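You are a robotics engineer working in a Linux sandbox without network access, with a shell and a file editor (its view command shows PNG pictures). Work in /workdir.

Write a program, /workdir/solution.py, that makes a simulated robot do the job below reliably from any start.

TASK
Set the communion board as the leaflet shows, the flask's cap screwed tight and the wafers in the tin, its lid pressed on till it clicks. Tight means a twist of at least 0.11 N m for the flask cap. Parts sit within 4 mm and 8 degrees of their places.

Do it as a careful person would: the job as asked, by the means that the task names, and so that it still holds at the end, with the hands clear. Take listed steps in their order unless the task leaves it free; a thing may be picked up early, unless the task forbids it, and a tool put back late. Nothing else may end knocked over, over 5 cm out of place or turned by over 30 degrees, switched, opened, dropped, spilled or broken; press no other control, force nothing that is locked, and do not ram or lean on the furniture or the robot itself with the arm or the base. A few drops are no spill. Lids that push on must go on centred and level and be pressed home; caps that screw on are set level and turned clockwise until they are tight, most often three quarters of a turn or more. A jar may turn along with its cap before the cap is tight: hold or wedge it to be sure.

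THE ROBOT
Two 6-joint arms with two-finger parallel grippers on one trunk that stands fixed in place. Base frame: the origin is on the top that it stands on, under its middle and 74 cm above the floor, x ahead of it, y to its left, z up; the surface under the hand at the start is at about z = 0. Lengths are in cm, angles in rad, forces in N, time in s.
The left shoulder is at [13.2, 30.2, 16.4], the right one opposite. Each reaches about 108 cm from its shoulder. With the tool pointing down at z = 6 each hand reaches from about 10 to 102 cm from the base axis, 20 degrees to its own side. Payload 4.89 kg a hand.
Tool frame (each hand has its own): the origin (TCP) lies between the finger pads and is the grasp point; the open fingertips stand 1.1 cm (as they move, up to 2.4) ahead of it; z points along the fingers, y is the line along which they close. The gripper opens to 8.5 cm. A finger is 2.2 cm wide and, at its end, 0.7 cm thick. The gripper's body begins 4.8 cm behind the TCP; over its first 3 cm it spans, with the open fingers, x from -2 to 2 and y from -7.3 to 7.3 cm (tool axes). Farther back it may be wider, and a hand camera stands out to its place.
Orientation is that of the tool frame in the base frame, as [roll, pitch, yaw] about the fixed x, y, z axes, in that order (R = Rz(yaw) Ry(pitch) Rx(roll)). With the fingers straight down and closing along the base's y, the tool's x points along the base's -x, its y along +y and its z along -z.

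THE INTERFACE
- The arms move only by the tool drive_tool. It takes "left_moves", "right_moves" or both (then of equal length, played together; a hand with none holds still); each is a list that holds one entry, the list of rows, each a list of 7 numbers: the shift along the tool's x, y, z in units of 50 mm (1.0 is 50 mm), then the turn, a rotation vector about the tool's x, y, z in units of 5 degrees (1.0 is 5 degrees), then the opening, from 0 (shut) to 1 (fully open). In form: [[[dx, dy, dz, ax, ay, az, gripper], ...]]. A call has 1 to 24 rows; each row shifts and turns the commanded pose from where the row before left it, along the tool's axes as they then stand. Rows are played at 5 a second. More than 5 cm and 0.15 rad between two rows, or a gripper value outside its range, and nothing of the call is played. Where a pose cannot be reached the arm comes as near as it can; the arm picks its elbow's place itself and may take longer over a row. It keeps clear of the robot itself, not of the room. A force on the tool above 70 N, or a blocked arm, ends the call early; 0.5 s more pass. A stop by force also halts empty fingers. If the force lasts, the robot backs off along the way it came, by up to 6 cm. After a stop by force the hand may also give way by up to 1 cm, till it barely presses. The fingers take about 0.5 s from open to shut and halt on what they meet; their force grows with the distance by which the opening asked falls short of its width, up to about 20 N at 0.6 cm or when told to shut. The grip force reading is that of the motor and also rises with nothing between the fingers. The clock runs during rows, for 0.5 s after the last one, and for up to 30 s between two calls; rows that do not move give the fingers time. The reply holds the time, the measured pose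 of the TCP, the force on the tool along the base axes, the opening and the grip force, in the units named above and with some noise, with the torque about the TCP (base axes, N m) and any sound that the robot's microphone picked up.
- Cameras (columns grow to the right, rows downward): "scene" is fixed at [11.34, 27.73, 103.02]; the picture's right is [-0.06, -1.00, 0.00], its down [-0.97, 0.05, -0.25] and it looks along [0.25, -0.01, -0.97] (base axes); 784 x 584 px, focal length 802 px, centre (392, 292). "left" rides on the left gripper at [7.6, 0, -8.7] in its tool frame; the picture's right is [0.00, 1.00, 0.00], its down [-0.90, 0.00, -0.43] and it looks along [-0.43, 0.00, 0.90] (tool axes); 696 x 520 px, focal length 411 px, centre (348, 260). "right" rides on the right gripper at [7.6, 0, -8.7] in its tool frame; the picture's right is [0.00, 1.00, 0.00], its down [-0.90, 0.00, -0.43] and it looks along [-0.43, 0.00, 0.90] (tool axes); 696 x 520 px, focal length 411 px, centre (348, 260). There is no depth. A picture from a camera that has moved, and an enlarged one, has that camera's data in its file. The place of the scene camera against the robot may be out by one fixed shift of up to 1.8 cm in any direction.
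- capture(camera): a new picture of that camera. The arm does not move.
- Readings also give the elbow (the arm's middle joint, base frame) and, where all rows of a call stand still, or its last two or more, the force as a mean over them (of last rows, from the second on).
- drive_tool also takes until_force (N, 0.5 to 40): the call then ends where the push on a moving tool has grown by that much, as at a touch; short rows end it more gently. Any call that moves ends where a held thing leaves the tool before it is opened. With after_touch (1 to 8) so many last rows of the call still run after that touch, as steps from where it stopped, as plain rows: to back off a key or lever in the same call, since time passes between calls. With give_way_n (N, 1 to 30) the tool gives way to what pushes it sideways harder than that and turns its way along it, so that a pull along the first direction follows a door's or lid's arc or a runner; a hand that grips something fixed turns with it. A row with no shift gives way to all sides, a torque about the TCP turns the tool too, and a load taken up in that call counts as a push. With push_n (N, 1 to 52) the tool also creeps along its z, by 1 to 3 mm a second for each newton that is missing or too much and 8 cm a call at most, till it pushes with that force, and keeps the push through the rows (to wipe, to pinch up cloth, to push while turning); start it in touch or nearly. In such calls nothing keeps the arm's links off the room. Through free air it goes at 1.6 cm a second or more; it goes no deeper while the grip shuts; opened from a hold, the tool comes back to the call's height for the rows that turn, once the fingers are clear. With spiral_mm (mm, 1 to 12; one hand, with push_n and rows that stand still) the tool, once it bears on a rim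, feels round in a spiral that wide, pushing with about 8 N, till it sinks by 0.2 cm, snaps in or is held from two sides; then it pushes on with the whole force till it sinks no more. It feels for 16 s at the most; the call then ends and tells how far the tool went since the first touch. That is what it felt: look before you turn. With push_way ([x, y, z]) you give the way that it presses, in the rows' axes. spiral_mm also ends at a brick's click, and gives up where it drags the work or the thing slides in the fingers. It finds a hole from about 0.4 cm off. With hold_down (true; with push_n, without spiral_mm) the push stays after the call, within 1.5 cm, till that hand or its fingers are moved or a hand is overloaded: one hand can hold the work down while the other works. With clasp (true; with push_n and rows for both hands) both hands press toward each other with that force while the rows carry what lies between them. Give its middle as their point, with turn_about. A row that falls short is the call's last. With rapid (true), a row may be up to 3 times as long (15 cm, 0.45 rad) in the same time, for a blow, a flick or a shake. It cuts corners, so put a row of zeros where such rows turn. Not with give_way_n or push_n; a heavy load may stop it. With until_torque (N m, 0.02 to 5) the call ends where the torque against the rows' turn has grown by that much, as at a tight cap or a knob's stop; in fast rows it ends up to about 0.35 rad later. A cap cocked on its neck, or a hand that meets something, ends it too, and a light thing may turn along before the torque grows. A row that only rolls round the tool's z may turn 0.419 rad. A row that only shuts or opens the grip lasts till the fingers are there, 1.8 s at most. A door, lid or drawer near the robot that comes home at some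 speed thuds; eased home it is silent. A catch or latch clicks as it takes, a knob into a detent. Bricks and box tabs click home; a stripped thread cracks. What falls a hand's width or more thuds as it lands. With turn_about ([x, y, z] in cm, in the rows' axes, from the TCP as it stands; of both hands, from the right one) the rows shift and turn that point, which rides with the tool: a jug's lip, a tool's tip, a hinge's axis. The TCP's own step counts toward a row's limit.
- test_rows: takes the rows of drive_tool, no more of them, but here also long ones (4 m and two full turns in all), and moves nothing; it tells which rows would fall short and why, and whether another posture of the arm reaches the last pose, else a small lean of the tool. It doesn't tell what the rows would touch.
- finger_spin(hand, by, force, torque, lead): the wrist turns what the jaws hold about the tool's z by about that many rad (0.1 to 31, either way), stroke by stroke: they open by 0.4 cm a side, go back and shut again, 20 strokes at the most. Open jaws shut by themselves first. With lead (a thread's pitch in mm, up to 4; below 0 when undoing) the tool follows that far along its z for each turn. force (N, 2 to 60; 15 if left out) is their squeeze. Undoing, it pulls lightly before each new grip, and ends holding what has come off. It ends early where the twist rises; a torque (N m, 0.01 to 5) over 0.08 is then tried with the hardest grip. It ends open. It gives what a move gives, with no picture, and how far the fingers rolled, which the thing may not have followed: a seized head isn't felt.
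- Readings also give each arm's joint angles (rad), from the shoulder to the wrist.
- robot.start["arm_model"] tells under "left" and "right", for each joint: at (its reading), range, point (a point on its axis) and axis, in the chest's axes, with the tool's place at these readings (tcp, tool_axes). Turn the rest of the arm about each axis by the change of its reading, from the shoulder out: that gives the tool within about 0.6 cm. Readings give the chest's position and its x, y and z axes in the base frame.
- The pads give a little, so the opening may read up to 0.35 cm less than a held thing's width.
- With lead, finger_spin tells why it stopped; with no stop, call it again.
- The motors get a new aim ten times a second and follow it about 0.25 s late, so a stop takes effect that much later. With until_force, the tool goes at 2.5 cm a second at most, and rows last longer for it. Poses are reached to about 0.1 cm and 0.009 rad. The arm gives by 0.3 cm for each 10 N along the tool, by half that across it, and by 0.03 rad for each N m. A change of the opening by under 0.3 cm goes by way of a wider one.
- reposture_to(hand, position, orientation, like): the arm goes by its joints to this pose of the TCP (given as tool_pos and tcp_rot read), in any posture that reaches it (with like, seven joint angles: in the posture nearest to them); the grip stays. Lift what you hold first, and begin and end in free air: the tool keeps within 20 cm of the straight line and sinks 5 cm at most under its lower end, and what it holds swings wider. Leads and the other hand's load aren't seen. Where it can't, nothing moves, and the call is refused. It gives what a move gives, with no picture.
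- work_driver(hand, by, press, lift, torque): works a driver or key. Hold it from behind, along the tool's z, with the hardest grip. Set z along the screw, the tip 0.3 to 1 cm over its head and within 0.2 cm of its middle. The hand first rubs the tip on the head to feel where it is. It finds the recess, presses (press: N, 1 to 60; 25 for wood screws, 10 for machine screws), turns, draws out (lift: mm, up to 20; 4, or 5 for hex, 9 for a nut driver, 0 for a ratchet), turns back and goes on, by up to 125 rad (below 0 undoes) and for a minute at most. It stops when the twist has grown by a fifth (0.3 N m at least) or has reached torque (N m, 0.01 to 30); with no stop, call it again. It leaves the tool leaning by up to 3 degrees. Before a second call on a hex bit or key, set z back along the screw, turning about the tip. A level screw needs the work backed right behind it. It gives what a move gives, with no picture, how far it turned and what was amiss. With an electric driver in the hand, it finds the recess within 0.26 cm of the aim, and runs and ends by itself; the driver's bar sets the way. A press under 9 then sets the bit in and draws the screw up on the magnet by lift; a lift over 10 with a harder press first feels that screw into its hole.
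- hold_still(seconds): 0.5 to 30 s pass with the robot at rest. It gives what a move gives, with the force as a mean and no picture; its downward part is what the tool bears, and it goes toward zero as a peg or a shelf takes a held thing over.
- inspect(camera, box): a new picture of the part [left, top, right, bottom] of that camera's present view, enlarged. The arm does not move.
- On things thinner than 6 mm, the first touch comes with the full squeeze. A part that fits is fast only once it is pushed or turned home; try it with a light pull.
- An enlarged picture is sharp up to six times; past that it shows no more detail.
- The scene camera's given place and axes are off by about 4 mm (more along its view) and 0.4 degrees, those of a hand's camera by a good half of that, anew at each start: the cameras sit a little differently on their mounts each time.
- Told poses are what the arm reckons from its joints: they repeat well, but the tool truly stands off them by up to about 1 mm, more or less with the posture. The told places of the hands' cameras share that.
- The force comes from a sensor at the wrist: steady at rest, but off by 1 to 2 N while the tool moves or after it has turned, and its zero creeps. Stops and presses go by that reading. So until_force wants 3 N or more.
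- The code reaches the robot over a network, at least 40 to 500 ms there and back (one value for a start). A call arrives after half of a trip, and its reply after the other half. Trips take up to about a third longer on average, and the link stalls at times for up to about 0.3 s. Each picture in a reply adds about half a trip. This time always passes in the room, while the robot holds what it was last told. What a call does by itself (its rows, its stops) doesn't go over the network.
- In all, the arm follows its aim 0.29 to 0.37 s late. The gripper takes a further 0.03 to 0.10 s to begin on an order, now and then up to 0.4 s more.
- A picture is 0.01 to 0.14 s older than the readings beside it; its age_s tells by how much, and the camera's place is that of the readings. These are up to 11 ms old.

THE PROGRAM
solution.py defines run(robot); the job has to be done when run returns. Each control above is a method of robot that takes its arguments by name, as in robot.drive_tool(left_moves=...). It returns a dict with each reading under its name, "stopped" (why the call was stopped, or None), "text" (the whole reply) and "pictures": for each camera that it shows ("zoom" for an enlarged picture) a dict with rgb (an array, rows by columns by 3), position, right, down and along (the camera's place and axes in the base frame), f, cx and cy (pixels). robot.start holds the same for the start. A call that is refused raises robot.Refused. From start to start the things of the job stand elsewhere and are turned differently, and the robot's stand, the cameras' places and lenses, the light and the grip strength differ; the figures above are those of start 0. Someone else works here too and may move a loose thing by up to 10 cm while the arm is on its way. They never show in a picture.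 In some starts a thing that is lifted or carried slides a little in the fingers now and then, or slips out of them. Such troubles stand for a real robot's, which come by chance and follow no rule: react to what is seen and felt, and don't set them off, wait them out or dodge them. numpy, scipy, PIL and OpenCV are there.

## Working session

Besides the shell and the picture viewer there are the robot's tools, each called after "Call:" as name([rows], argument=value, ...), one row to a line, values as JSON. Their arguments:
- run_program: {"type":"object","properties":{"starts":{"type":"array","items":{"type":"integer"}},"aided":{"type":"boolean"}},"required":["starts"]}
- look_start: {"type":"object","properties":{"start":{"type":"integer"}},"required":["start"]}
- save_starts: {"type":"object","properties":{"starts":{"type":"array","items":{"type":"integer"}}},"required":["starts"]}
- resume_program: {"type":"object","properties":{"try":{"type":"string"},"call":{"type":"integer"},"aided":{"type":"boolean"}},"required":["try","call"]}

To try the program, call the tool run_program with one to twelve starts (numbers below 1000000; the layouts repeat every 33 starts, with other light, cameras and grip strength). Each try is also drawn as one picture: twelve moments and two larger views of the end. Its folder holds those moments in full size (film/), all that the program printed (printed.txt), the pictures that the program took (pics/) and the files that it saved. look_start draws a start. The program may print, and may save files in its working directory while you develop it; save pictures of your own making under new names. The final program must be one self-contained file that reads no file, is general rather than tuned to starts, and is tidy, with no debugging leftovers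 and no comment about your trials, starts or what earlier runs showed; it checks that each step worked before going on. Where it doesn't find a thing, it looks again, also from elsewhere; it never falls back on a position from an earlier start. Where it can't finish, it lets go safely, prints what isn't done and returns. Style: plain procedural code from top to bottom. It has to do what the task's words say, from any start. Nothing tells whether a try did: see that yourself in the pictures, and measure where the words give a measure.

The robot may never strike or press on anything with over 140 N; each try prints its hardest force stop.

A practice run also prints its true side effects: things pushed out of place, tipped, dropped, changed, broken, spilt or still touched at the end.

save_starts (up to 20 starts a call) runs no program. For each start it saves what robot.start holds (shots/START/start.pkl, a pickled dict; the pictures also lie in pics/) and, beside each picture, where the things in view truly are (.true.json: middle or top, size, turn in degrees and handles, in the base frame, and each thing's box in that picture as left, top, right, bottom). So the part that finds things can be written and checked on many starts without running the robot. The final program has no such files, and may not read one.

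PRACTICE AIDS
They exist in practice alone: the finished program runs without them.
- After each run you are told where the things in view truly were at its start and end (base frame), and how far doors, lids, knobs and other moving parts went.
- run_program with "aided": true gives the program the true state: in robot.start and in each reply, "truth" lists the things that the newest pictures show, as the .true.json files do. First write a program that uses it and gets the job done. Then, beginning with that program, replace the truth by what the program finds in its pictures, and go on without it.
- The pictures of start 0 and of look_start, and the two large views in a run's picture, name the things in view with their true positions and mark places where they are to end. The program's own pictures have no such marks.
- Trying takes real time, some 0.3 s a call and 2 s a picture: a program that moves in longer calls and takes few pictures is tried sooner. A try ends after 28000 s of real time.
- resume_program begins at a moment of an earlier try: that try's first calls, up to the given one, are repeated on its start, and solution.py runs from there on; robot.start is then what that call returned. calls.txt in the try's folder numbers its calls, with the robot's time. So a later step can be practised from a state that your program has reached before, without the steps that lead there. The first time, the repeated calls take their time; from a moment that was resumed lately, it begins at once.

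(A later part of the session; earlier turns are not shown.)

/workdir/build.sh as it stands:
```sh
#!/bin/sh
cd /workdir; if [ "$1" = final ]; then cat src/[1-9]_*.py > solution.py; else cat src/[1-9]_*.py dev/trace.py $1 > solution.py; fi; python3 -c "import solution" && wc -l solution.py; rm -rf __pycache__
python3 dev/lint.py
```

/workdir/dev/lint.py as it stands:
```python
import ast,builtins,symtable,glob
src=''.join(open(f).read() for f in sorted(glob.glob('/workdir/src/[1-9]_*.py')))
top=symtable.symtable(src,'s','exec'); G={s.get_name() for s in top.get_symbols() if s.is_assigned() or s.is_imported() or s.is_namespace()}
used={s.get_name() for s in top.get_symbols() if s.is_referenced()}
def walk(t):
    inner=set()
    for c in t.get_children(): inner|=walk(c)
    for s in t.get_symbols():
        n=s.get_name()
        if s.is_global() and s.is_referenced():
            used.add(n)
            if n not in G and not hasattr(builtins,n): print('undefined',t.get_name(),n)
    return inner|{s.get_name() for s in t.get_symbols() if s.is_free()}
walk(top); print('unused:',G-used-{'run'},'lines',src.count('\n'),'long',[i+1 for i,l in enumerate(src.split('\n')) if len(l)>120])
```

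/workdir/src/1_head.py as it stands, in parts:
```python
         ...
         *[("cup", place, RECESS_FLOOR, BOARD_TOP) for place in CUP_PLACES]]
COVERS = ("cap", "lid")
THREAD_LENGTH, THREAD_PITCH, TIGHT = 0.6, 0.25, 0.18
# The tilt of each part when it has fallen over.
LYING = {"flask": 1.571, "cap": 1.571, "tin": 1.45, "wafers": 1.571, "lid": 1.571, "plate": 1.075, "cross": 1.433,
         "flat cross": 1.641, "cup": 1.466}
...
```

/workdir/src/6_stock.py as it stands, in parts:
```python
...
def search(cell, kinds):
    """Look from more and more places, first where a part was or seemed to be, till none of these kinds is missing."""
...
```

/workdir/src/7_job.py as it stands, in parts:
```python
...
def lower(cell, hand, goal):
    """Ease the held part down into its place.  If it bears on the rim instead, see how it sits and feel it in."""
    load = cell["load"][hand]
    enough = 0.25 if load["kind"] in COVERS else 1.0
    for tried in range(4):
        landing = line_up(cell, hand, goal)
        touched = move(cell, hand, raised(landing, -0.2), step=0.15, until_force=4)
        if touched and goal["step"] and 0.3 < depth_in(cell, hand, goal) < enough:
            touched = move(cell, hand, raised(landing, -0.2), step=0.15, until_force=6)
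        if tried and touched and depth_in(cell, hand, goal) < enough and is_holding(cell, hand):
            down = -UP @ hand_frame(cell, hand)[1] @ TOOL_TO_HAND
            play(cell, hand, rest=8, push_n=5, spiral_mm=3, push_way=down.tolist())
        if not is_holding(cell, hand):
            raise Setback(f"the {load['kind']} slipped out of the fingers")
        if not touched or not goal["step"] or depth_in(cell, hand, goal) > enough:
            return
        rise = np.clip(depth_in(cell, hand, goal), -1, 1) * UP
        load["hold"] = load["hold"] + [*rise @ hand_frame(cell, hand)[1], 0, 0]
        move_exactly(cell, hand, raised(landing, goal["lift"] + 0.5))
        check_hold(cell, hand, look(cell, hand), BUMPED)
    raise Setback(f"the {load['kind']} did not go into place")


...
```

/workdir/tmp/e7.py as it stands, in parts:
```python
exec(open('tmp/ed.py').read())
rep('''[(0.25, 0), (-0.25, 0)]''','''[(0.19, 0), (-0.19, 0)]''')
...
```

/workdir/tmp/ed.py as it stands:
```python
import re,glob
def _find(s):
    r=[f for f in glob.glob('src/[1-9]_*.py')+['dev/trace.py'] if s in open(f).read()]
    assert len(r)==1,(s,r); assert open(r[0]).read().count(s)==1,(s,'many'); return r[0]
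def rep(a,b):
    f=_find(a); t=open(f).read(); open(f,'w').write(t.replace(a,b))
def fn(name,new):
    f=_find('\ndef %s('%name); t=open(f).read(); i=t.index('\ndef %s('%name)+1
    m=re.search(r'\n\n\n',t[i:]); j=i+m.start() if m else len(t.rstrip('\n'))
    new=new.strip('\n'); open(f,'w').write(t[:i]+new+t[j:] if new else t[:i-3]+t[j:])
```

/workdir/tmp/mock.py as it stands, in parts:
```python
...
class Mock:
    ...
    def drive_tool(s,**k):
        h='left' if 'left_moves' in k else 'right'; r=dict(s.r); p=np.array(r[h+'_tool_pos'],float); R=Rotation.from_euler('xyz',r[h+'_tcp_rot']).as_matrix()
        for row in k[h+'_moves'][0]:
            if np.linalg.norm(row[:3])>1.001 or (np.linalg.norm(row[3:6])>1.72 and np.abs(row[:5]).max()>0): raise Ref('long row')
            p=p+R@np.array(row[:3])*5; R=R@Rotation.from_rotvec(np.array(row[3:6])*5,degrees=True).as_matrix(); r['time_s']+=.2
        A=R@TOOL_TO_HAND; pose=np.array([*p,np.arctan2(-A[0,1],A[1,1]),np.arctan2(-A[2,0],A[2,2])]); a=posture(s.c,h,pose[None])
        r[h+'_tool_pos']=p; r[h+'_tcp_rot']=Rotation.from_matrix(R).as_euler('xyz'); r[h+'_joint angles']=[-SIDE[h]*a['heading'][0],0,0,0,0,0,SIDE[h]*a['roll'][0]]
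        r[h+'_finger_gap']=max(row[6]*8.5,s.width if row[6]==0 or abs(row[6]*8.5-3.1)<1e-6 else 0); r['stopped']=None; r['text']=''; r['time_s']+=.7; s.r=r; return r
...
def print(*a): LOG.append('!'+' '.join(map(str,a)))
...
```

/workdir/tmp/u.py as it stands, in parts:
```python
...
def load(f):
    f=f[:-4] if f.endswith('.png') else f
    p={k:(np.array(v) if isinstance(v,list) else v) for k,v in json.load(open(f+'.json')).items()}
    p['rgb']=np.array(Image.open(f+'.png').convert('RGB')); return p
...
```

View /workdir/tmp/a.png

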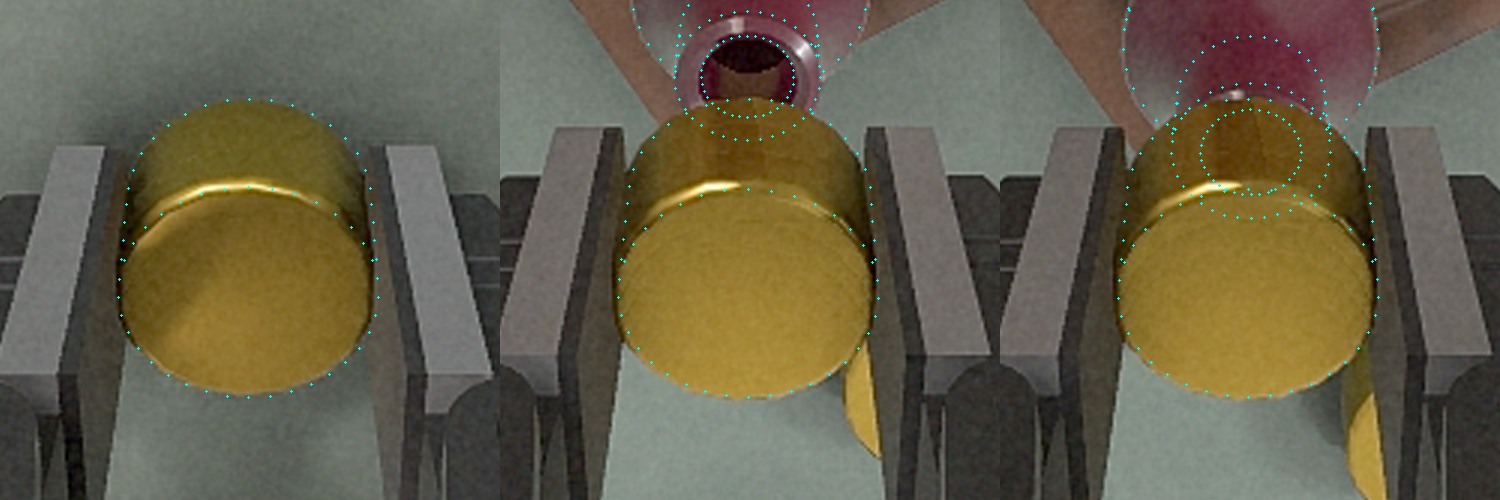

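```bash
cd /workdir && cp solution.py tmp/final_049.py && cat > solution.py <<'E'
def show(tag, r):
    print(tag, r["left_tool_pos"], r["left_ft_force"], r["left_torque"], r["left_finger_gap"], r.get("stopped"))
    for t in r.get("truth") or []:
        if t["name"] in ("flask cap", "juice flask", "communion board"):
            print("    ", {k: v for k, v in t.items() if k not in ("box", "handles")})
def run(robot):
    show("start", robot.start)
    show("look", {**robot.hold_still(seconds=0.5), **robot.capture(camera="left")})
    r = robot.drive_tool(left_moves=[[[0, 0, 0, 0, 0, 0, 0]] * 8], push_n=5, spiral_mm=3)
    show("spiral", r); print(r["text"][:300])
    show("look", {**r, **robot.capture(camera="left")})
E
python3 - <<'E'
import re,glob,numpy as np
out={'cap':[],'lid':[]}
for f in sorted(glob.glob('/workdir/runs/04[1-8]_*/log.txt')):
    L=open(f).read().split('\n'); kind=None
    for i,l in enumerate(L):
        m=re.search(r'hold [A-Z] (\w+) ',l)
        if m: kind=m.group(1)
        if ' landing ' in l and kind in out:
            z=float(re.findall(r'landing \[(.*?)\]',l)[0].split()[2])
            n=re.search(r"until_force': 4\} \[(.*?)\] F \[(.*?)\]",L[i+1])
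            if n and z>4.5:
                zz=float(n.group(1).split(',')[2]); out[kind].append((round((1.2 if kind=='cap' else .5)-(zz-z),2),f.split('/')[-2][:3]+f.split('/')[-2][9:],n.group(2)))
for k,v in out.items():
    v.sort(); print(k,len(v),[a[0] for a in v]); print(v[:8])
E
```

```text
cap 98 [0.54, 0.57, 0.57, 0.61, 0.61, 0.62, 0.63, 0.63, 0.64, 0.66, 0.66, 0.67, 0.67, 0.68, 0.68, 0.68, 0.69, 0.7, 0.73, 0.78, 0.82, 0.83, 0.89, 1.02, 1.09, 1.16, 1.17, 1.17, 1.18, 1.18, 1.19, 1.19, 1.19, 1.19, 1.19, 1.19, 1.2, 1.2, 1.2, 1.2, 1.2, 1.2, 1.2, 1.2, 1.21, 1.21, 1.21, 1.21, 1.21, 1.21, 1.21, 1.21, 1.21, 1.21, 1.21, 1.21, 1.22, 1.22, 1.22, 1.22, 1.23, 1.23, 1.23, 1.23, 1.23, 1.23, 1.24, 1.24, 1.24, 1.24, 1.24, 1.24, 1.24, 1.24, 1.25, 1.25, 1.26, 1.26, 1.26, 1.26, 1.26, 1.26, 1.27, 1.27, 1.28, 1.28, 1.28, 1.29, 1.29, 1.29, 1.29, 1.29, 1.3, 1.31, 1.35, 1.36, 1.37, 1.38]
[(0.54, '0452048', '-0.4, 0.1, 0.5'), (0.57, '0452048', '-0.3, -0.2, 1.1'), (0.57, '0452048', '0.3, 0.0, 0.7'), (0.61, '0452048', '-0.2, 0.1, 1.0'), (0.61, '0452048', '0.6, 0.6, 1.3'), (0.62, '0452048', '0.5, 0.3, 1.7'), (0.63, '0452048', '-0.2, -0.1, 0.8'), (0.63, '0452048', '-0.3, -0.2, 0.9')]
lid 85 [-0.53, -0.12, -0.11, -0.1, -0.07, 0.01, 0.08, 0.13, 0.15, 0.17, 0.17, 0.26, 0.36, 0.41, 0.43, 0.44, 0.45, 0.45, 0.47, 0.47, 0.47, 0.47, 0.47, 0.47, 0.47, 0.48, 0.48, 0.48, 0.48, 0.49, 0.49, 0.49, 0.49, 0.49, 0.49, 0.49, 0.49, 0.49, 0.5, 0.5, 0.5, 0.5, 0.5, 0.5, 0.5, 0.5, 0.5, 0.51, 0.51, 0.51, 0.51, 0.51, 0.51, 0.51, 0.52, 0.52, 0.52, 0.52, 0.52, 0.53, 0.53, 0.53, 0.53, 0.53, 0.53, 0.53, 0.54, 0.54, 0.54, 0.54, 0.54, 0.54, 0.55, 0.55, 0.55, 0.56, 0.56, 0.56, 0.57, 0.58, 0.58, 0.58, 0.59, 0.61, 0.62]
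[(-0.53, '0462046', '0.6, 0.3, 3.1'), (-0.12, '0462046', '0.0, -0.1, 0.9'), (-0.11, '0462046', '0.0, 0.1, 0.4'), (-0.1, '0422031', '0.0, 0.2, 1.0'), (-0.07, '0462046', '0.5, 0.1, 1.6'), (0.01, '0412015', '-0.4, 0.1, 1.3'), (0.08, '0412038', '0.1, 0.0, 0.1'), (0.13, '0472064', '-0.3, -0.3, 0.5')]
```

Call:
resume_program(try="050_start2100", call=235, aided=true)

```text
start 2100: the program ran to its end; ended at 399 s after 4 calls; force stops 0; side effects: cm cap is still touched; picture: runs/051_start2100/film.png
truly, at the start (base frame, cm): communion board middle [26.3, 16.8, 1.2], turned -96.0 degrees; communion cup middle [31.3, 50.6, 1.9], turned -31.0 degrees; communion cup middle [46.9, 2.8, 1.9], turned -68.0 degrees; communion cup middle [39.0, 6.0, 1.9], turned -83.0 degrees; communion cup middle [39.7, 18.8, 1.9], turned 43.0 degrees; juice flask middle [26.4, 40.3, 3.9], turned 85.0 degrees; bread tin middle [37.9, 51.8, 1.5], turned -87.0 degrees; wafer pack middle [44.1, 26.6, 1.7], turned 177.0 degrees; footed plate middle [42.7, 43.7, 1.7], turned -158.0 degrees; brass cross middle [18.7, 38.2, 5.3], turned -174.0 degrees; flask cap middle [47.2, 35.4, 0.8], turned 23.0 degrees; tin lid middle [33.4, 37.8, 0.9], turned -103.0 degrees; ink cartridge middle [41.5, -7.2, 5.0], turned -90.0 degrees; communion leaflet middle [61.9, 25.5, 13.3], turned -90.0 degrees; ink cartridge middle [41.5, -12.8, 5.0], turned -90.0 degrees; oak plinth middle [21.5, 69.0, 2.2], turned -90.0 degrees
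truly, at the end (base frame, cm): communion board middle [26.3, 16.8, 1.2], turned -96.0 degrees; communion cup middle [31.3, 50.6, 1.9], turned -31.0 degrees; communion cup middle [46.9, 2.8, 1.9], turned -68.0 degrees; communion cup middle [39.0, 6.0, 1.9], turned -83.0 degrees; communion cup middle [39.7, 18.8, 1.9], turned 43.0 degrees; juice flask middle [30.5, 25.7, 4.8], turned 168.0 degrees; bread tin middle [37.9, 51.8, 1.5], turned -87.0 degrees; wafer pack middle [44.1, 26.6, 1.7], turned 177.0 degrees; footed plate middle [42.7, 43.7, 1.7], turned -158.0 degrees; brass cross middle [18.7, 38.2, 5.3], turned -174.0 degrees; flask cap middle [30.4, 25.6, 9.4], turned 39.0 degrees; tin lid middle [33.4, 37.8, 0.9], turned -103.0 degrees; communion leaflet middle [61.9, 25.5, 13.3], turned -90.0 degrees; ink cartridge middle [41.5, -7.2, 5.0], turned -90.0 degrees; filling stand middle [29.0, -9.0, 1.9], turned -90.0 degrees; cartridge block middle [41.5, -10.0, 1.4], turned -90.0 degrees
start [30.05, 25.43, 10.98] [-0.2, -0.3, 0.8] [0.06, -0.03, 0.02] 2.6 stopped in row 7 (left hand): the force on the tool changed by as much as was asked; the commanded pose now lies on the row's line, as far along as the tool got
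     {'name': 'communion board', 'centre': [26.3, 16.8, 1.2], 'size': [25.0, 13.5, 2.4], 'yaw': -96.0, 'tilt': 0, 'foot_top_z': [0.0, 2.4]}
     {'name': 'juice flask', 'centre': [30.3, 25.7, 4.7], 'size': [3.6, 3.6, 7.8], 'yaw': 167.0, 'tilt': 0, 'foot_top_z': [0.8, 8.6]}
     {'name': 'flask cap', 'centre': [30.1, 25.5, 9.4], 'size': [2.7, 2.7, 1.6], 'yaw': 39.0, 'tilt': 0, 'foot_top_z': [8.6, 10.2]}
look [30.05, 25.43, 10.98] [-0.5, -0.4, 0.6] [0.06, -0.05, 0.02] 2.6 None
     {'name': 'communion board', 'centre': [26.3, 16.8, 1.2], 'size': [25.0, 13.5, 2.4], 'yaw': -96.0, 'tilt': 0, 'foot_top_z': [0.0, 2.4]}
     {'name': 'juice flask', 'centre': [30.3, 25.7, 4.7], 'size': [3.6, 3.6, 7.8], 'yaw': 167.0, 'tilt': 0, 'foot_top_z': [0.8, 8.6]}
     {'name': 'flask cap', 'centre': [30.1, 25.5, 9.4], 'size': [2.7, 2.7, 1.6], 'yaw': 39.0, 'tilt': 0, 'foot_top_z': [8.6, 10.2]}
spiral [30.33, 25.53, 11.02] [-1.3, 0.0, 3.1] [0.06, -0.03, 0.02] 2.6 None
     {'name': 'communion board', 'centre': [26.3, 16.8, 1.2], 'size': [25.0, 13.5, 2.4], 'yaw': -96.0, 'tilt': 0, 'foot_top_z': [0.0, 2.4]}
     {'name': 'juice flask', 'centre': [30.5, 25.7, 4.8], 'size': [3.6, 3.6, 7.8], 'yaw': 168.0, 'tilt': 2, 'foot_top_z': [0.8, 8.7]}
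     {'name': 'flask cap', 'centre': [30.4, 25.6, 9.4], 'size': [2.7, 2.7, 1.6], 'yaw': 39.0, 'tilt': 0, 'foot_top_z': [8.6, 10.2]}
time_s: 398.3
left_tool_pos: [30.33, 25.53, 11.02]
left_tcp_rot: [-3.14, -0.003, -2.199]
left_ft_force: [-1.3, 0.0, 3.1]
left_mean force: [-0.09, -0.32, 4.68]
left_torque: [0.06, -0.03, 0.02]
left_finger_gap: 2.6
left_grasp_force: 30.8
left_joint angles: [0.117, -0.431, 0.0, 2.531, 2.1, 1.566, 1.059
look [30.33, 25.53, 11.02] [-1.3, 0.0, 3.1] [0.06, -0.03, 0.02] 2.6 None
     {'name': 'communion board', 'centre': [26.3, 16.8, 1.2], 'size': [25.0, 13.5, 2.4], 'yaw': -96.0, 'tilt': 0, 'foot_top_z': [0.0, 2.4]}
     {'name': 'juice flask', 'centre': [30.5, 25.7, 4.8], 'size': [3.6, 3.6, 7.8], 'yaw': 168.0, 'tilt': 2, 'foot_top_z': [0.8, 8.7]}
     {'name': 'flask cap', 'centre': [30.4, 25.6, 9.4], 'size': [2.7, 2.7, 1.6], 'yaw': 39.0, 'tilt': 0, 'foot_top_z': [8.6, 10.2]}
```

```bash
cd /workdir && cp tmp/final_049.py solution.py && python3 - <<'E'
import re,glob,numpy as np
rows=[]
for f in sorted(glob.glob('/workdir/runs/04[1-8]_*/log.txt')):
    if '2048' in f: continue
    L=open(f).read().split('\n'); kind=None
    for i,l in enumerate(L):
        m=re.search(r'hold [A-Z] (\w+) ',l)
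        if m: kind=m.group(1)
        if ' landing ' in l and kind in('cap','lid'):
            z=float(re.findall(r'landing \[(.*?)\]',l)[0].split()[2])
            n=re.search(r"until_force': 4\} \[(.*?)\] F \[(.*?)\]",L[i+1])
            if n and z>4.5:
                zz=float(n.group(1).split(',')[2]); d=round((.6 if kind=='cap' else .5)-(zz-z),2)
                if 0.1<d<(0.58 if kind=='cap' else .45):
                    nxt=[x.split(']',1)[1].strip()[:60] for x in L[i+2:i+12] if 'hold' in x or 'see '+kind in x or 'SETBACK' in x][:1]
                    rows.append((kind,d,zz,f.split('/')[-2],nxt))
for r in sorted(rows): print(*r)
E
```

```text
cap 0.13 11.23 045_start2054 ['hold B cap [-0.05  0.   -0.    0.    0.  ] 0.82 gap 2.67']
cap 0.18 11.27 041_start2024 ['hold B cap [-0.1  0.  -0.   0.   0. ] 0.74 gap 2.6']
cap 0.22 10.92 043_start2043 ['hold B cap [-0.15  0.    0.    0.    0.  ] 0.83 gap 2.59']
cap 0.29 11.3 045_start2060 ['hold B cap [-0.15  0.    0.    0.    0.  ] 0.75 gap 2.66']
cap 0.56 10.68 041_start2023 ['see cap [ 0.11 -0.12 -0.   -0.  ] 0.83/2.0']
cap 0.57 10.67 047_start2067 ['see cap [-0.  0. -0.  0.] 0.85/2.0']
cap 0.57 10.76 047_start2064 ['see cap [ 0.01  0.06 -0.    0.  ] 0.83/2.0']
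lid 0.13 6.15 047_start2064 ['hold B lid [-0.2  -0.    0.    0.    0.06] 0.85 gap 5.29']
lid 0.15 6.1 042_start2020 ['hold B lid [-0.1  0.   0.   0.   0. ] 0.81 gap 5.25']
lid 0.17 6.03 043_start2032 ['hold B lid [-0.2  -0.05  0.    0.    0.06] 0.84 gap 5.28']
lid 0.17 6.08 042_start2019 ['hold B lid [-0.1  0.  -0.   0.   0. ] 0.83 gap 5.28']
lid 0.26 6.05 045_start2060 ['hold B lid [-0.15  0.    0.    0.    0.  ] 0.78 gap 5.18']
lid 0.36 5.74 043_start2032 ['see lid [-0.02 -0.02 -0.    0.  ] 0.83/1.5']
lid 0.43 5.76 047_start2067 ['see lid [ 0.   -0.04 -0.    0.  ] 0.84/1.6']
lid 0.44 5.6 041_start2015 ['see lid [ 0.02 -0.01  0.   -0.  ] 0.82/1.4']
```

```bash
cd /workdir && python3 - <<'E'
import re,glob,numpy as np
for f in sorted(glob.glob('/workdir/runs/04[1-578]_*/log.txt')):
    if '2048' in f: continue
    L=open(f).read().split('\n')
    for i,l in enumerate(L):
        m=re.search(r'hold C ([\w ]+?) \[(.*?)\] ([\d.]+)',l)
        if m:
            v=np.array(m.group(2).split(),float)
            if np.linalg.norm(v[:3])>0.17:
                nxt=[x.split(']',1)[1].strip()[:44] for x in L[i+1:i+22] if 'hold B' in x or 'see '+m.group(1) in x or 'SETBACK' in x][:1]
                print(f.split('/')[-2][9:],m.group(1),v[[0,2,4]],m.group(3),nxt)
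E
```

```text
2014 cup [0.1  0.15 0.  ] 0.67 ['hold B cup [-0.    0.   -0.75  0.    0.  ] 0']
2015 cap [-0.2 -0.3  0. ] 0.80 ['see cap [-0.06 -0.09 -0.    0.  ] 0.81/2.1']
2015 cup [-0.25 -0.05  0.  ] 0.76 ['see cup [ 0.02 -0.02  0.   -0.  ] 0.84/1.5']
2015 cup [ 0.2 -0.   0. ] 0.68 ['see cup [ 0.08 -0.02  0.   -0.  ] 0.87/1.5']
2015 cup [ 0.1 -0.   0. ] 0.69 ['see cup [ 0.04 -0.04 -0.   -0.  ] 0.83/1.5']
2016 wafers [0.25 0.   0.  ] 0.76 ['see wafers [-0.01 -0.17  0.   -0.  ] 0.83/0.']
2023 flask [-0.   -0.15  0.  ] 0.46 ['see flask [-0.  -0.1  0.   0. ] 0.54/1.5']
2023 wafers [-0.04 -0.14  0.  ] 0.61 ['see wafers [-0.07  0.23  0.    0.  ] 0.79/0.']
2024 cap [ 0.   -0.15  0.  ] 0.79 ['hold B cap [-0.1  0.  -0.   0.   0. ] 0.74 g']
2024 lid [0.2  0.05 0.  ] 0.78 ['see lid [-0.09 -0.06 -0.   -0.01] 0.84/1.6']
2024 cup [0.3  0.05 0.  ] 0.78 ['see cup [ 0.02 -0.01  0.    0.  ] 0.88/1.5']
2026 flask [-0.74  0.16  0.18] 0.37 ['see flask [ 0.03  0.11 -0.   -0.01] 0.63/2.2']
2033 cross [0.15 0.   0.  ] 0.81 ['hold B cross [-0.15  0.    0.    0.    0.  ]']
2033 cup [ 0.   -0.15  0.  ] 0.71 ['see cup [ 0.1  -0.01  0.    0.  ] 0.78/1.5']
2034 tin [0.07 0.12 0.  ] 0.66 ['see tin [-0.05 -0.07  0.    0.  ] 0.74/0.9']
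2034 cup [0.23 0.11 0.  ] 0.75 ['see cup [-0.09 -0.05  0.   -0.  ] 0.89/1.5']
2034 cup [0.2 0.1 0. ] 0.75 ['see cup [ 0.01 -0.    0.   -0.  ] 0.87/1.5']
2035 cap [ 0.  -0.1  0. ] 0.74 ['see cap [ 0.05 -0.08 -0.   -0.  ] 0.81/2.0']
2035 tin [-0.17 -0.06  0.  ] 0.72 ['hold B tin [-0.19  0.    0.05  0.    0.  ] 0']
2037 flask [-0.  -0.4  0. ] 0.56 ['see flask [ 0.02 -0.   -0.    0.  ] 0.56/1.5']
2037 cross [ 0.05 -0.3   0.  ] 0.80 ['see cross [ 0.02  0.04  0.   -0.01] 0.71/1.4']
2037 cup [ 0.   -0.15  0.  ] 0.81 ['see cup [-0.04 -0.03  0.   -0.  ] 0.85/1.5']
2037 cup [-0.1  0.   0. ] 0.60 ['see cup [ 0.02 -0.01  0.   -0.  ] 0.86/1.5']
2037 cup [ 0.  -0.1  0. ] 0.65 ['see cup [0.02 0.01 0.   0.  ] 0.84/1.5']
2038 cup [-0.2  0.   0. ] 0.72 ['see cup [-0.04  0.06  0.   -0.  ] 0.86/1.5']
2013 cross [-0.05 -0.2   0.  ] 0.70 ['hold B cross [-0.2  0.   0.   0.   0. ] 0.71']
2019 lid [ 0.2 -0.   0. ] 0.85 ['hold B lid [-0.1  0.  -0.   0.   0. ] 0.83 g']
2019 plate [ 0.12 -0.19  0.  ] 0.68 ['see plate [-0.01  0.01  0.   -0.01] 0.75/1.5']
2019 cross [0.2  0.05 0.  ] 0.80 ['hold B cross [-0.1  0.   0.   0.   0. ] 0.71']
2019 cross [ 0.1 -0.2  0. ] 0.77 ['see cross [-0.01  0.06 -0.   -0.  ] 0.74/1.4']
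2019 cup [ 0.  -0.2  0. ] 0.72 ['see cup [ 0.1  -0.02 -0.   -0.01] 0.82/1.5']
2020 flask [-0.09 -2.7   0.  ] 0.43 ['see flask [ 0.55 -0.56  0.    0.01] 0.58/2.2']
2020 lid [ 0.15 -0.    0.  ] 0.79 ['hold B lid [-0.1  0.   0.   0.   0. ] 0.81 g']
2020 plate [-0.05 -0.65  0.  ] 0.44 ['hold B plate [0.   0.05 0.   0.   0.  ] 0.46']
2020 plate [-0.05  0.15  0.  ] 0.57 ['see plate [ 0.07 -0.05  0.   -0.  ] 0.64/1.5']
2021 cup [-0.1  -0.03  0.  ] 0.70 ['see cup [ 0.05 -0.02 -0.    0.  ] 0.70/2.2']
2022 flask [0.15 0.05 0.  ] 0.51 ['see flask [ 0.01 -0.06  0.    0.01] 0.55/1.5']
2022 tin [-0.24 -0.06  0.  ] 0.65 ['see tin [ 0.05  0.07  0.   -0.  ] 0.74/0.9']
2022 cross [0.25 0.   0.  ] 0.78 ['see cross [ 0.03 -0.06  0.    0.  ] 0.66/1.4']
2025 plate [ 0.11 -0.18  0.  ] 0.71 ['see plate [-0.05 -0.02  0.    0.  ] 0.80/1.5']
2027 tin [ 0.  -0.3  0. ] 0.56 ['hold B tin [-0.34  0.    0.    0.    0.06] 0']
2028 cap [0.15 0.   0.  ] 0.77 ['see cap [ 0.07  0.02 -0.    0.  ] 0.83/2.0']
2029 lid [ 0.25 -0.    0.  ] 0.81 []
2029 plate [ 0.1  -0.25  0.  ] 0.74 ['see plate [-0.17 -0.24  0.    0.01] 0.80/1.5']
2029 cross [0.2 0.  0. ] 0.83 ['see cross [-0.01 -0.04 -0.   -0.01] 0.68/1.4']
2030 cross [ 0.  -1.6  0. ] 0.82 ['see cross [ 0.04 -0.01  0.   -0.  ] 0.70/1.4']
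2030 cup [0.2 0.  0. ] 0.75 ['see cup [ 0.01  0.03  0.   -0.  ] 0.86/1.5']
2031 flask [-0.01  0.11  0.  ] 0.70 ['see flask [0.05 0.02 0.   0.01] 0.72/1.6']
2031 wafers [ 0.2  -0.05  0.  ] 0.64 ['see wafers [ 0.  -0.1  0.   0. ] 0.81/0.8']
2031 lid [ 0.25 -0.1   0.  ] 0.80 ['hold B lid [-0.05  0.    0.    0.    0.  ] 0']
2031 cross [ 0.07 -0.45  0.  ] 0.83 ['see cross [ 0.02 -0.06  0.   -0.  ] 0.65/1.4']
2032 wafers [ 0.44  0.32 -0.18] 0.67 ['see wafers [ 0.13  0.18  0.   -0.  ] 0.87/0.']
2032 cup [0.05 0.15 0.  ] 0.51 ['see cup [-0.13 -0.04  0.   -0.  ] 0.85/1.5']
2036 cross [ 0.25 -0.    0.  ] 0.78 ['see cross [ 0.01 -0.    0.    0.01] 0.73/1.4']
2039 cap [0.3 0.  0. ] 0.79 ['see cap [ 0.08 -0.02 -0.   -0.  ] 0.83/2.1']
2039 tin [0.05 0.1  0.  ] 0.65 ['see tin [ 0.06  0.08  0.   -0.  ] 0.82/0.9']
2040 flask [-0.  -0.9  0. ] 0.52 ['see flask [0.01 0.07 0.   0.  ] 0.55/1.5']
2040 cross [ 0.25 -0.05  0.  ] 0.72 ['see cross [-0.04 -0.04  0.    0.02] 0.70/1.4']
2041 cap [0.2 0.  0. ] 0.73 ['see cap [-0.05  0.02  0.    0.  ] 0.81/2.1']
2041 cup [-0.3  0.   0. ] 0.79 ['see cup [-0.06  0.   -0.   -0.  ] 0.84/1.5']
2042 flask [ 0.15 -0.4   0.  ] 0.50 ['see flask [ 0.07 -0.    0.    0.02] 0.54/1.5']
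2042 cap [ 0.15 -0.05  0.  ] 0.80 ['see cap [ 0.08 -0.04 -0.   -0.  ] 0.85/2.0']
2042 tin [ 0.35 -0.04  0.  ] 0.63 ['see tin [-0.01 -0.02  0.   -0.  ] 0.69/0.9']
2042 cross [-0.35 -0.05  0.  ] 0.74 ['hold B cross [-0.05  0.    0.    0.    0.  ]']
2042 cross [ 0.05 -0.2   0.  ] 0.76 ['see cross [ 0.01 -0.01 -0.   -0.  ] 0.73/1.4']
2042 cup [-0.25 -0.05  0.  ] 0.79 ['see cup [ 0.03 -0.11 -0.   -0.01] 0.89/1.5']
2043 cup [-0.2  0.   0. ] 0.78 ['see cup [ 0.07 -0.05  0.   -0.  ] 0.80/1.5']
2044 lid [0.2  0.05 0.  ] 0.83 []
2044 cross [-0.05 -0.85  0.  ] 0.81 []
2044 cross [0.05 0.15 0.  ] 0.78 ['hold B cross [-0.05 -0.    0.    0.    0.  ]']
2044 cup [-0.19 -0.05  0.  ] 0.74 ['see cup [-0.1  -0.03  0.    0.  ] 0.88/1.5']
2045 tin [-0.24 -0.14  0.  ] 0.59 ['see tin [-0.09 -0.02  0.   -0.  ] 0.68/0.9']
2040 upturned plate [-0.06 -0.19  0.  ] 0.45 ['!! SETBACK a short move was stopped']
2040 upturned plate [0.18 0.03 0.  ] 0.46 ['see upturned plate [ 0.13  0.13 -0.   -0.  ]']
2040 plate [ 0.07 -0.16  0.  ] 0.72 ['see plate [-0.02 -0.05  0.   -0.  ] 0.78/1.5']
2040 cup [-0.18 -0.24  0.  ] 0.57 []
2046 cross [-0.05 -0.15  0.  ] 0.71 ['hold B cross [-0.15  0.   -0.    0.    0.  ]']
2046 cup [-0.15 -0.05  0.  ] 0.71 ['see cup [ 0.02  0.04  0.   -0.  ] 0.87/1.5']
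2049 lid [ 0.1  -0.15  0.  ] 0.80 ['see lid [-0.01 -0.03 -0.   -0.  ] 0.83/1.4']
2049 cross [ 0.1  -0.15  0.  ] 0.78 ['see cross [-0.    0.14  0.   -0.01] 0.74/1.4']
2049 cup [0.2  0.15 0.  ] 0.67 ['see cup [ 0.08  0.04  0.   -0.  ] 0.85/1.5']
2051 cup [ 0.  -0.1  0. ] 0.66 ['see cup [ 0.08 -0.01  0.    0.  ] 0.79/1.5']
2052 cup [0.15 0.   0.  ] 0.75 ['see cup [0.09 0.05 0.   0.  ] 0.83/1.5']
2053 wafers [ 0.3  -0.05  0.  ] 0.64 ['see wafers [-0.05  0.12  0.    0.  ] 0.81/0.']
2053 lid [0.23 0.11 0.  ] 0.88 ['see lid [ 0.17  0.03 -0.   -0.  ] 0.87/2.2']
2053 plate [ 0.05 -0.1   0.  ] 0.65 ['see plate [-0.05 -0.03  0.   -0.  ] 0.78/1.5']
2054 plate [0.15 0.05 0.  ] 0.67 ['see plate [ 0.   -0.08  0.    0.  ] 0.75/2.2']
2054 cross [0.3 0.  0. ] 0.75 []
2054 cup [0.34 0.09 0.  ] 0.71 ['see cup [0. 0. 0. 0.] 0.00/0.0 NO']
2054 tin [-0.15 -0.1   0.  ] 0.71 ['see tin [-0.04  0.    0.    0.  ] 0.73/0.9']
2054 cross [ 0.1 -0.3  0. ] 0.77 ['see cross [-0.02  0.    0.   -0.  ] 0.69/1.4']
2054 cup [ 0.48 -0.2   0.  ] 0.62 ['see cup [-0.12  0.37 -0.    0.01] 0.81/2.2']
2054 cup [ 0.  -0.2  0. ] 0.77 ['see cup [ 0.11  0.06  0.   -0.  ] 0.85/1.5']
2055 tin [ 0.09 -0.34  0.  ] 0.67 ['see tin [ 0. -0.  0.  0.] 0.79/0.9']
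2055 cross [ 0.1  -0.15  0.  ] 0.79 ['see cross [-0.01  0.07  0.   -0.02] 0.68/1.4']
2057 tin [ 0.15 -0.25  0.  ] 0.68 ['see tin [ 0.05  0.02  0.   -0.  ] 0.75/0.9']
2057 lid [0.25 0.   0.  ] 0.80 ['see lid [-0.02  0.   -0.   -0.01] 0.87/1.6']
2057 plate [ 0.06 -0.17  0.  ] 0.67 ['see plate [-0.01  0.05  0.   -0.  ] 0.78/1.5']
2057 cup [0.2  0.05 0.  ] 0.65 ['see cup [ 0.   -0.04  0.    0.  ] 0.88/1.5']
2058 flask [ 0.   -0.95  0.  ] 0.53 ['see flask [-0.06  0.01  0.   -0.01] 0.58/1.5']
2059 flask [-0.69  0.15  0.18] 0.39 ['see flask [ 0.09  0.07 -0.   -0.  ] 0.63/2.2']
2060 cap [-0.   -0.25  0.  ] 0.78 ['hold B cap [-0.15  0.    0.    0.    0.  ] 0']
2060 plate [0.24 0.06 0.  ] 0.64 ['hold B plate [-0.05  0.   -0.01  0.    0.  ]']
2062 cross [ 0.  -1.2  0. ] 0.83 ['hold B cross [-0.1 -0.  -0.   0.   0. ] 0.82']
2064 lid [ 0.15 -0.15  0.  ] 0.84 ['hold B lid [-0.2  -0.    0.    0.    0.06] 0']
2065 wafers [ 0.17 -0.06  0.  ] 0.74 ['see wafers [-0.05 -0.   -0.    0.  ] 0.84/0.']
2066 cross [ 0.1  -0.25  0.  ] 0.80 ['see cross [ 0.01 -0.04  0.    0.  ] 0.70/1.4']
2068 flask [ 0.  -0.3  0. ] 0.53 ['see flask [0.01 0.01 0.   0.  ] 0.58/1.5']
2068 plate [ 0.   -0.65  0.  ] 0.66 ['see plate [ 0.04 -0.09  0.    0.  ] 0.79/1.5']
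2068 flat cross [ 0.23 -0.39  0.  ] 0.63 []
2072 flask [ 0.23 -0.3   0.  ] 0.53 ['see flask [0.01 0.02 0.   0.  ] 0.61/1.6']
2074 cross [ 0.05 -0.4   0.  ] 0.79 ['see cross [ 0.07 -0.02  0.   -0.01] 0.72/1.4']
2081 cross [-0.4  -3.65  0.  ] 0.77 ['see cross [-0.03  0.03  0.    0.01] 0.69/1.4']
2081 cross [ 0.05 -0.2   0.  ] 0.77 ['see cross [-0.03  0.03  0.    0.01] 0.69/1.4']
2093 tin [ 0.1  -0.15  0.  ] 0.63 ['see tin [-0.09  0.02  0.   -0.  ] 0.72/0.9']
```

```bash
cd /workdir && cat > tmp/e1.py <<'E'
exec(open('tmp/ed.py').read())
rep('''    enough = 0.25 if load["kind"] in COVERS else 1.0
''','''    enough = COVER_DEPTH.get(load["kind"], 1.0)
''')
rep('''COVERS = ("cap", "lid")
''','''COVERS = ("cap", "lid")
# How far past its rim a cover must have gone before it is let go.
COVER_DEPTH = {"cap": 0.42, "lid": 0.33}
''')
E
python3 tmp/e1.py && ./build.sh final && diff tmp/final_049.py solution.py; cp solution.py tmp/final_052.py
```

```text
1881 solution.py
unused: set() lines 1881 long []
102a103,104
> # How far past its rim a cover must have gone before it is let go.
> COVER_DEPTH = {"cap": 0.42, "lid": 0.33}
1555c1557
<     enough = 0.25 if load["kind"] in COVERS else 1.0
---
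>     enough = COVER_DEPTH.get(load["kind"], 1.0)
```

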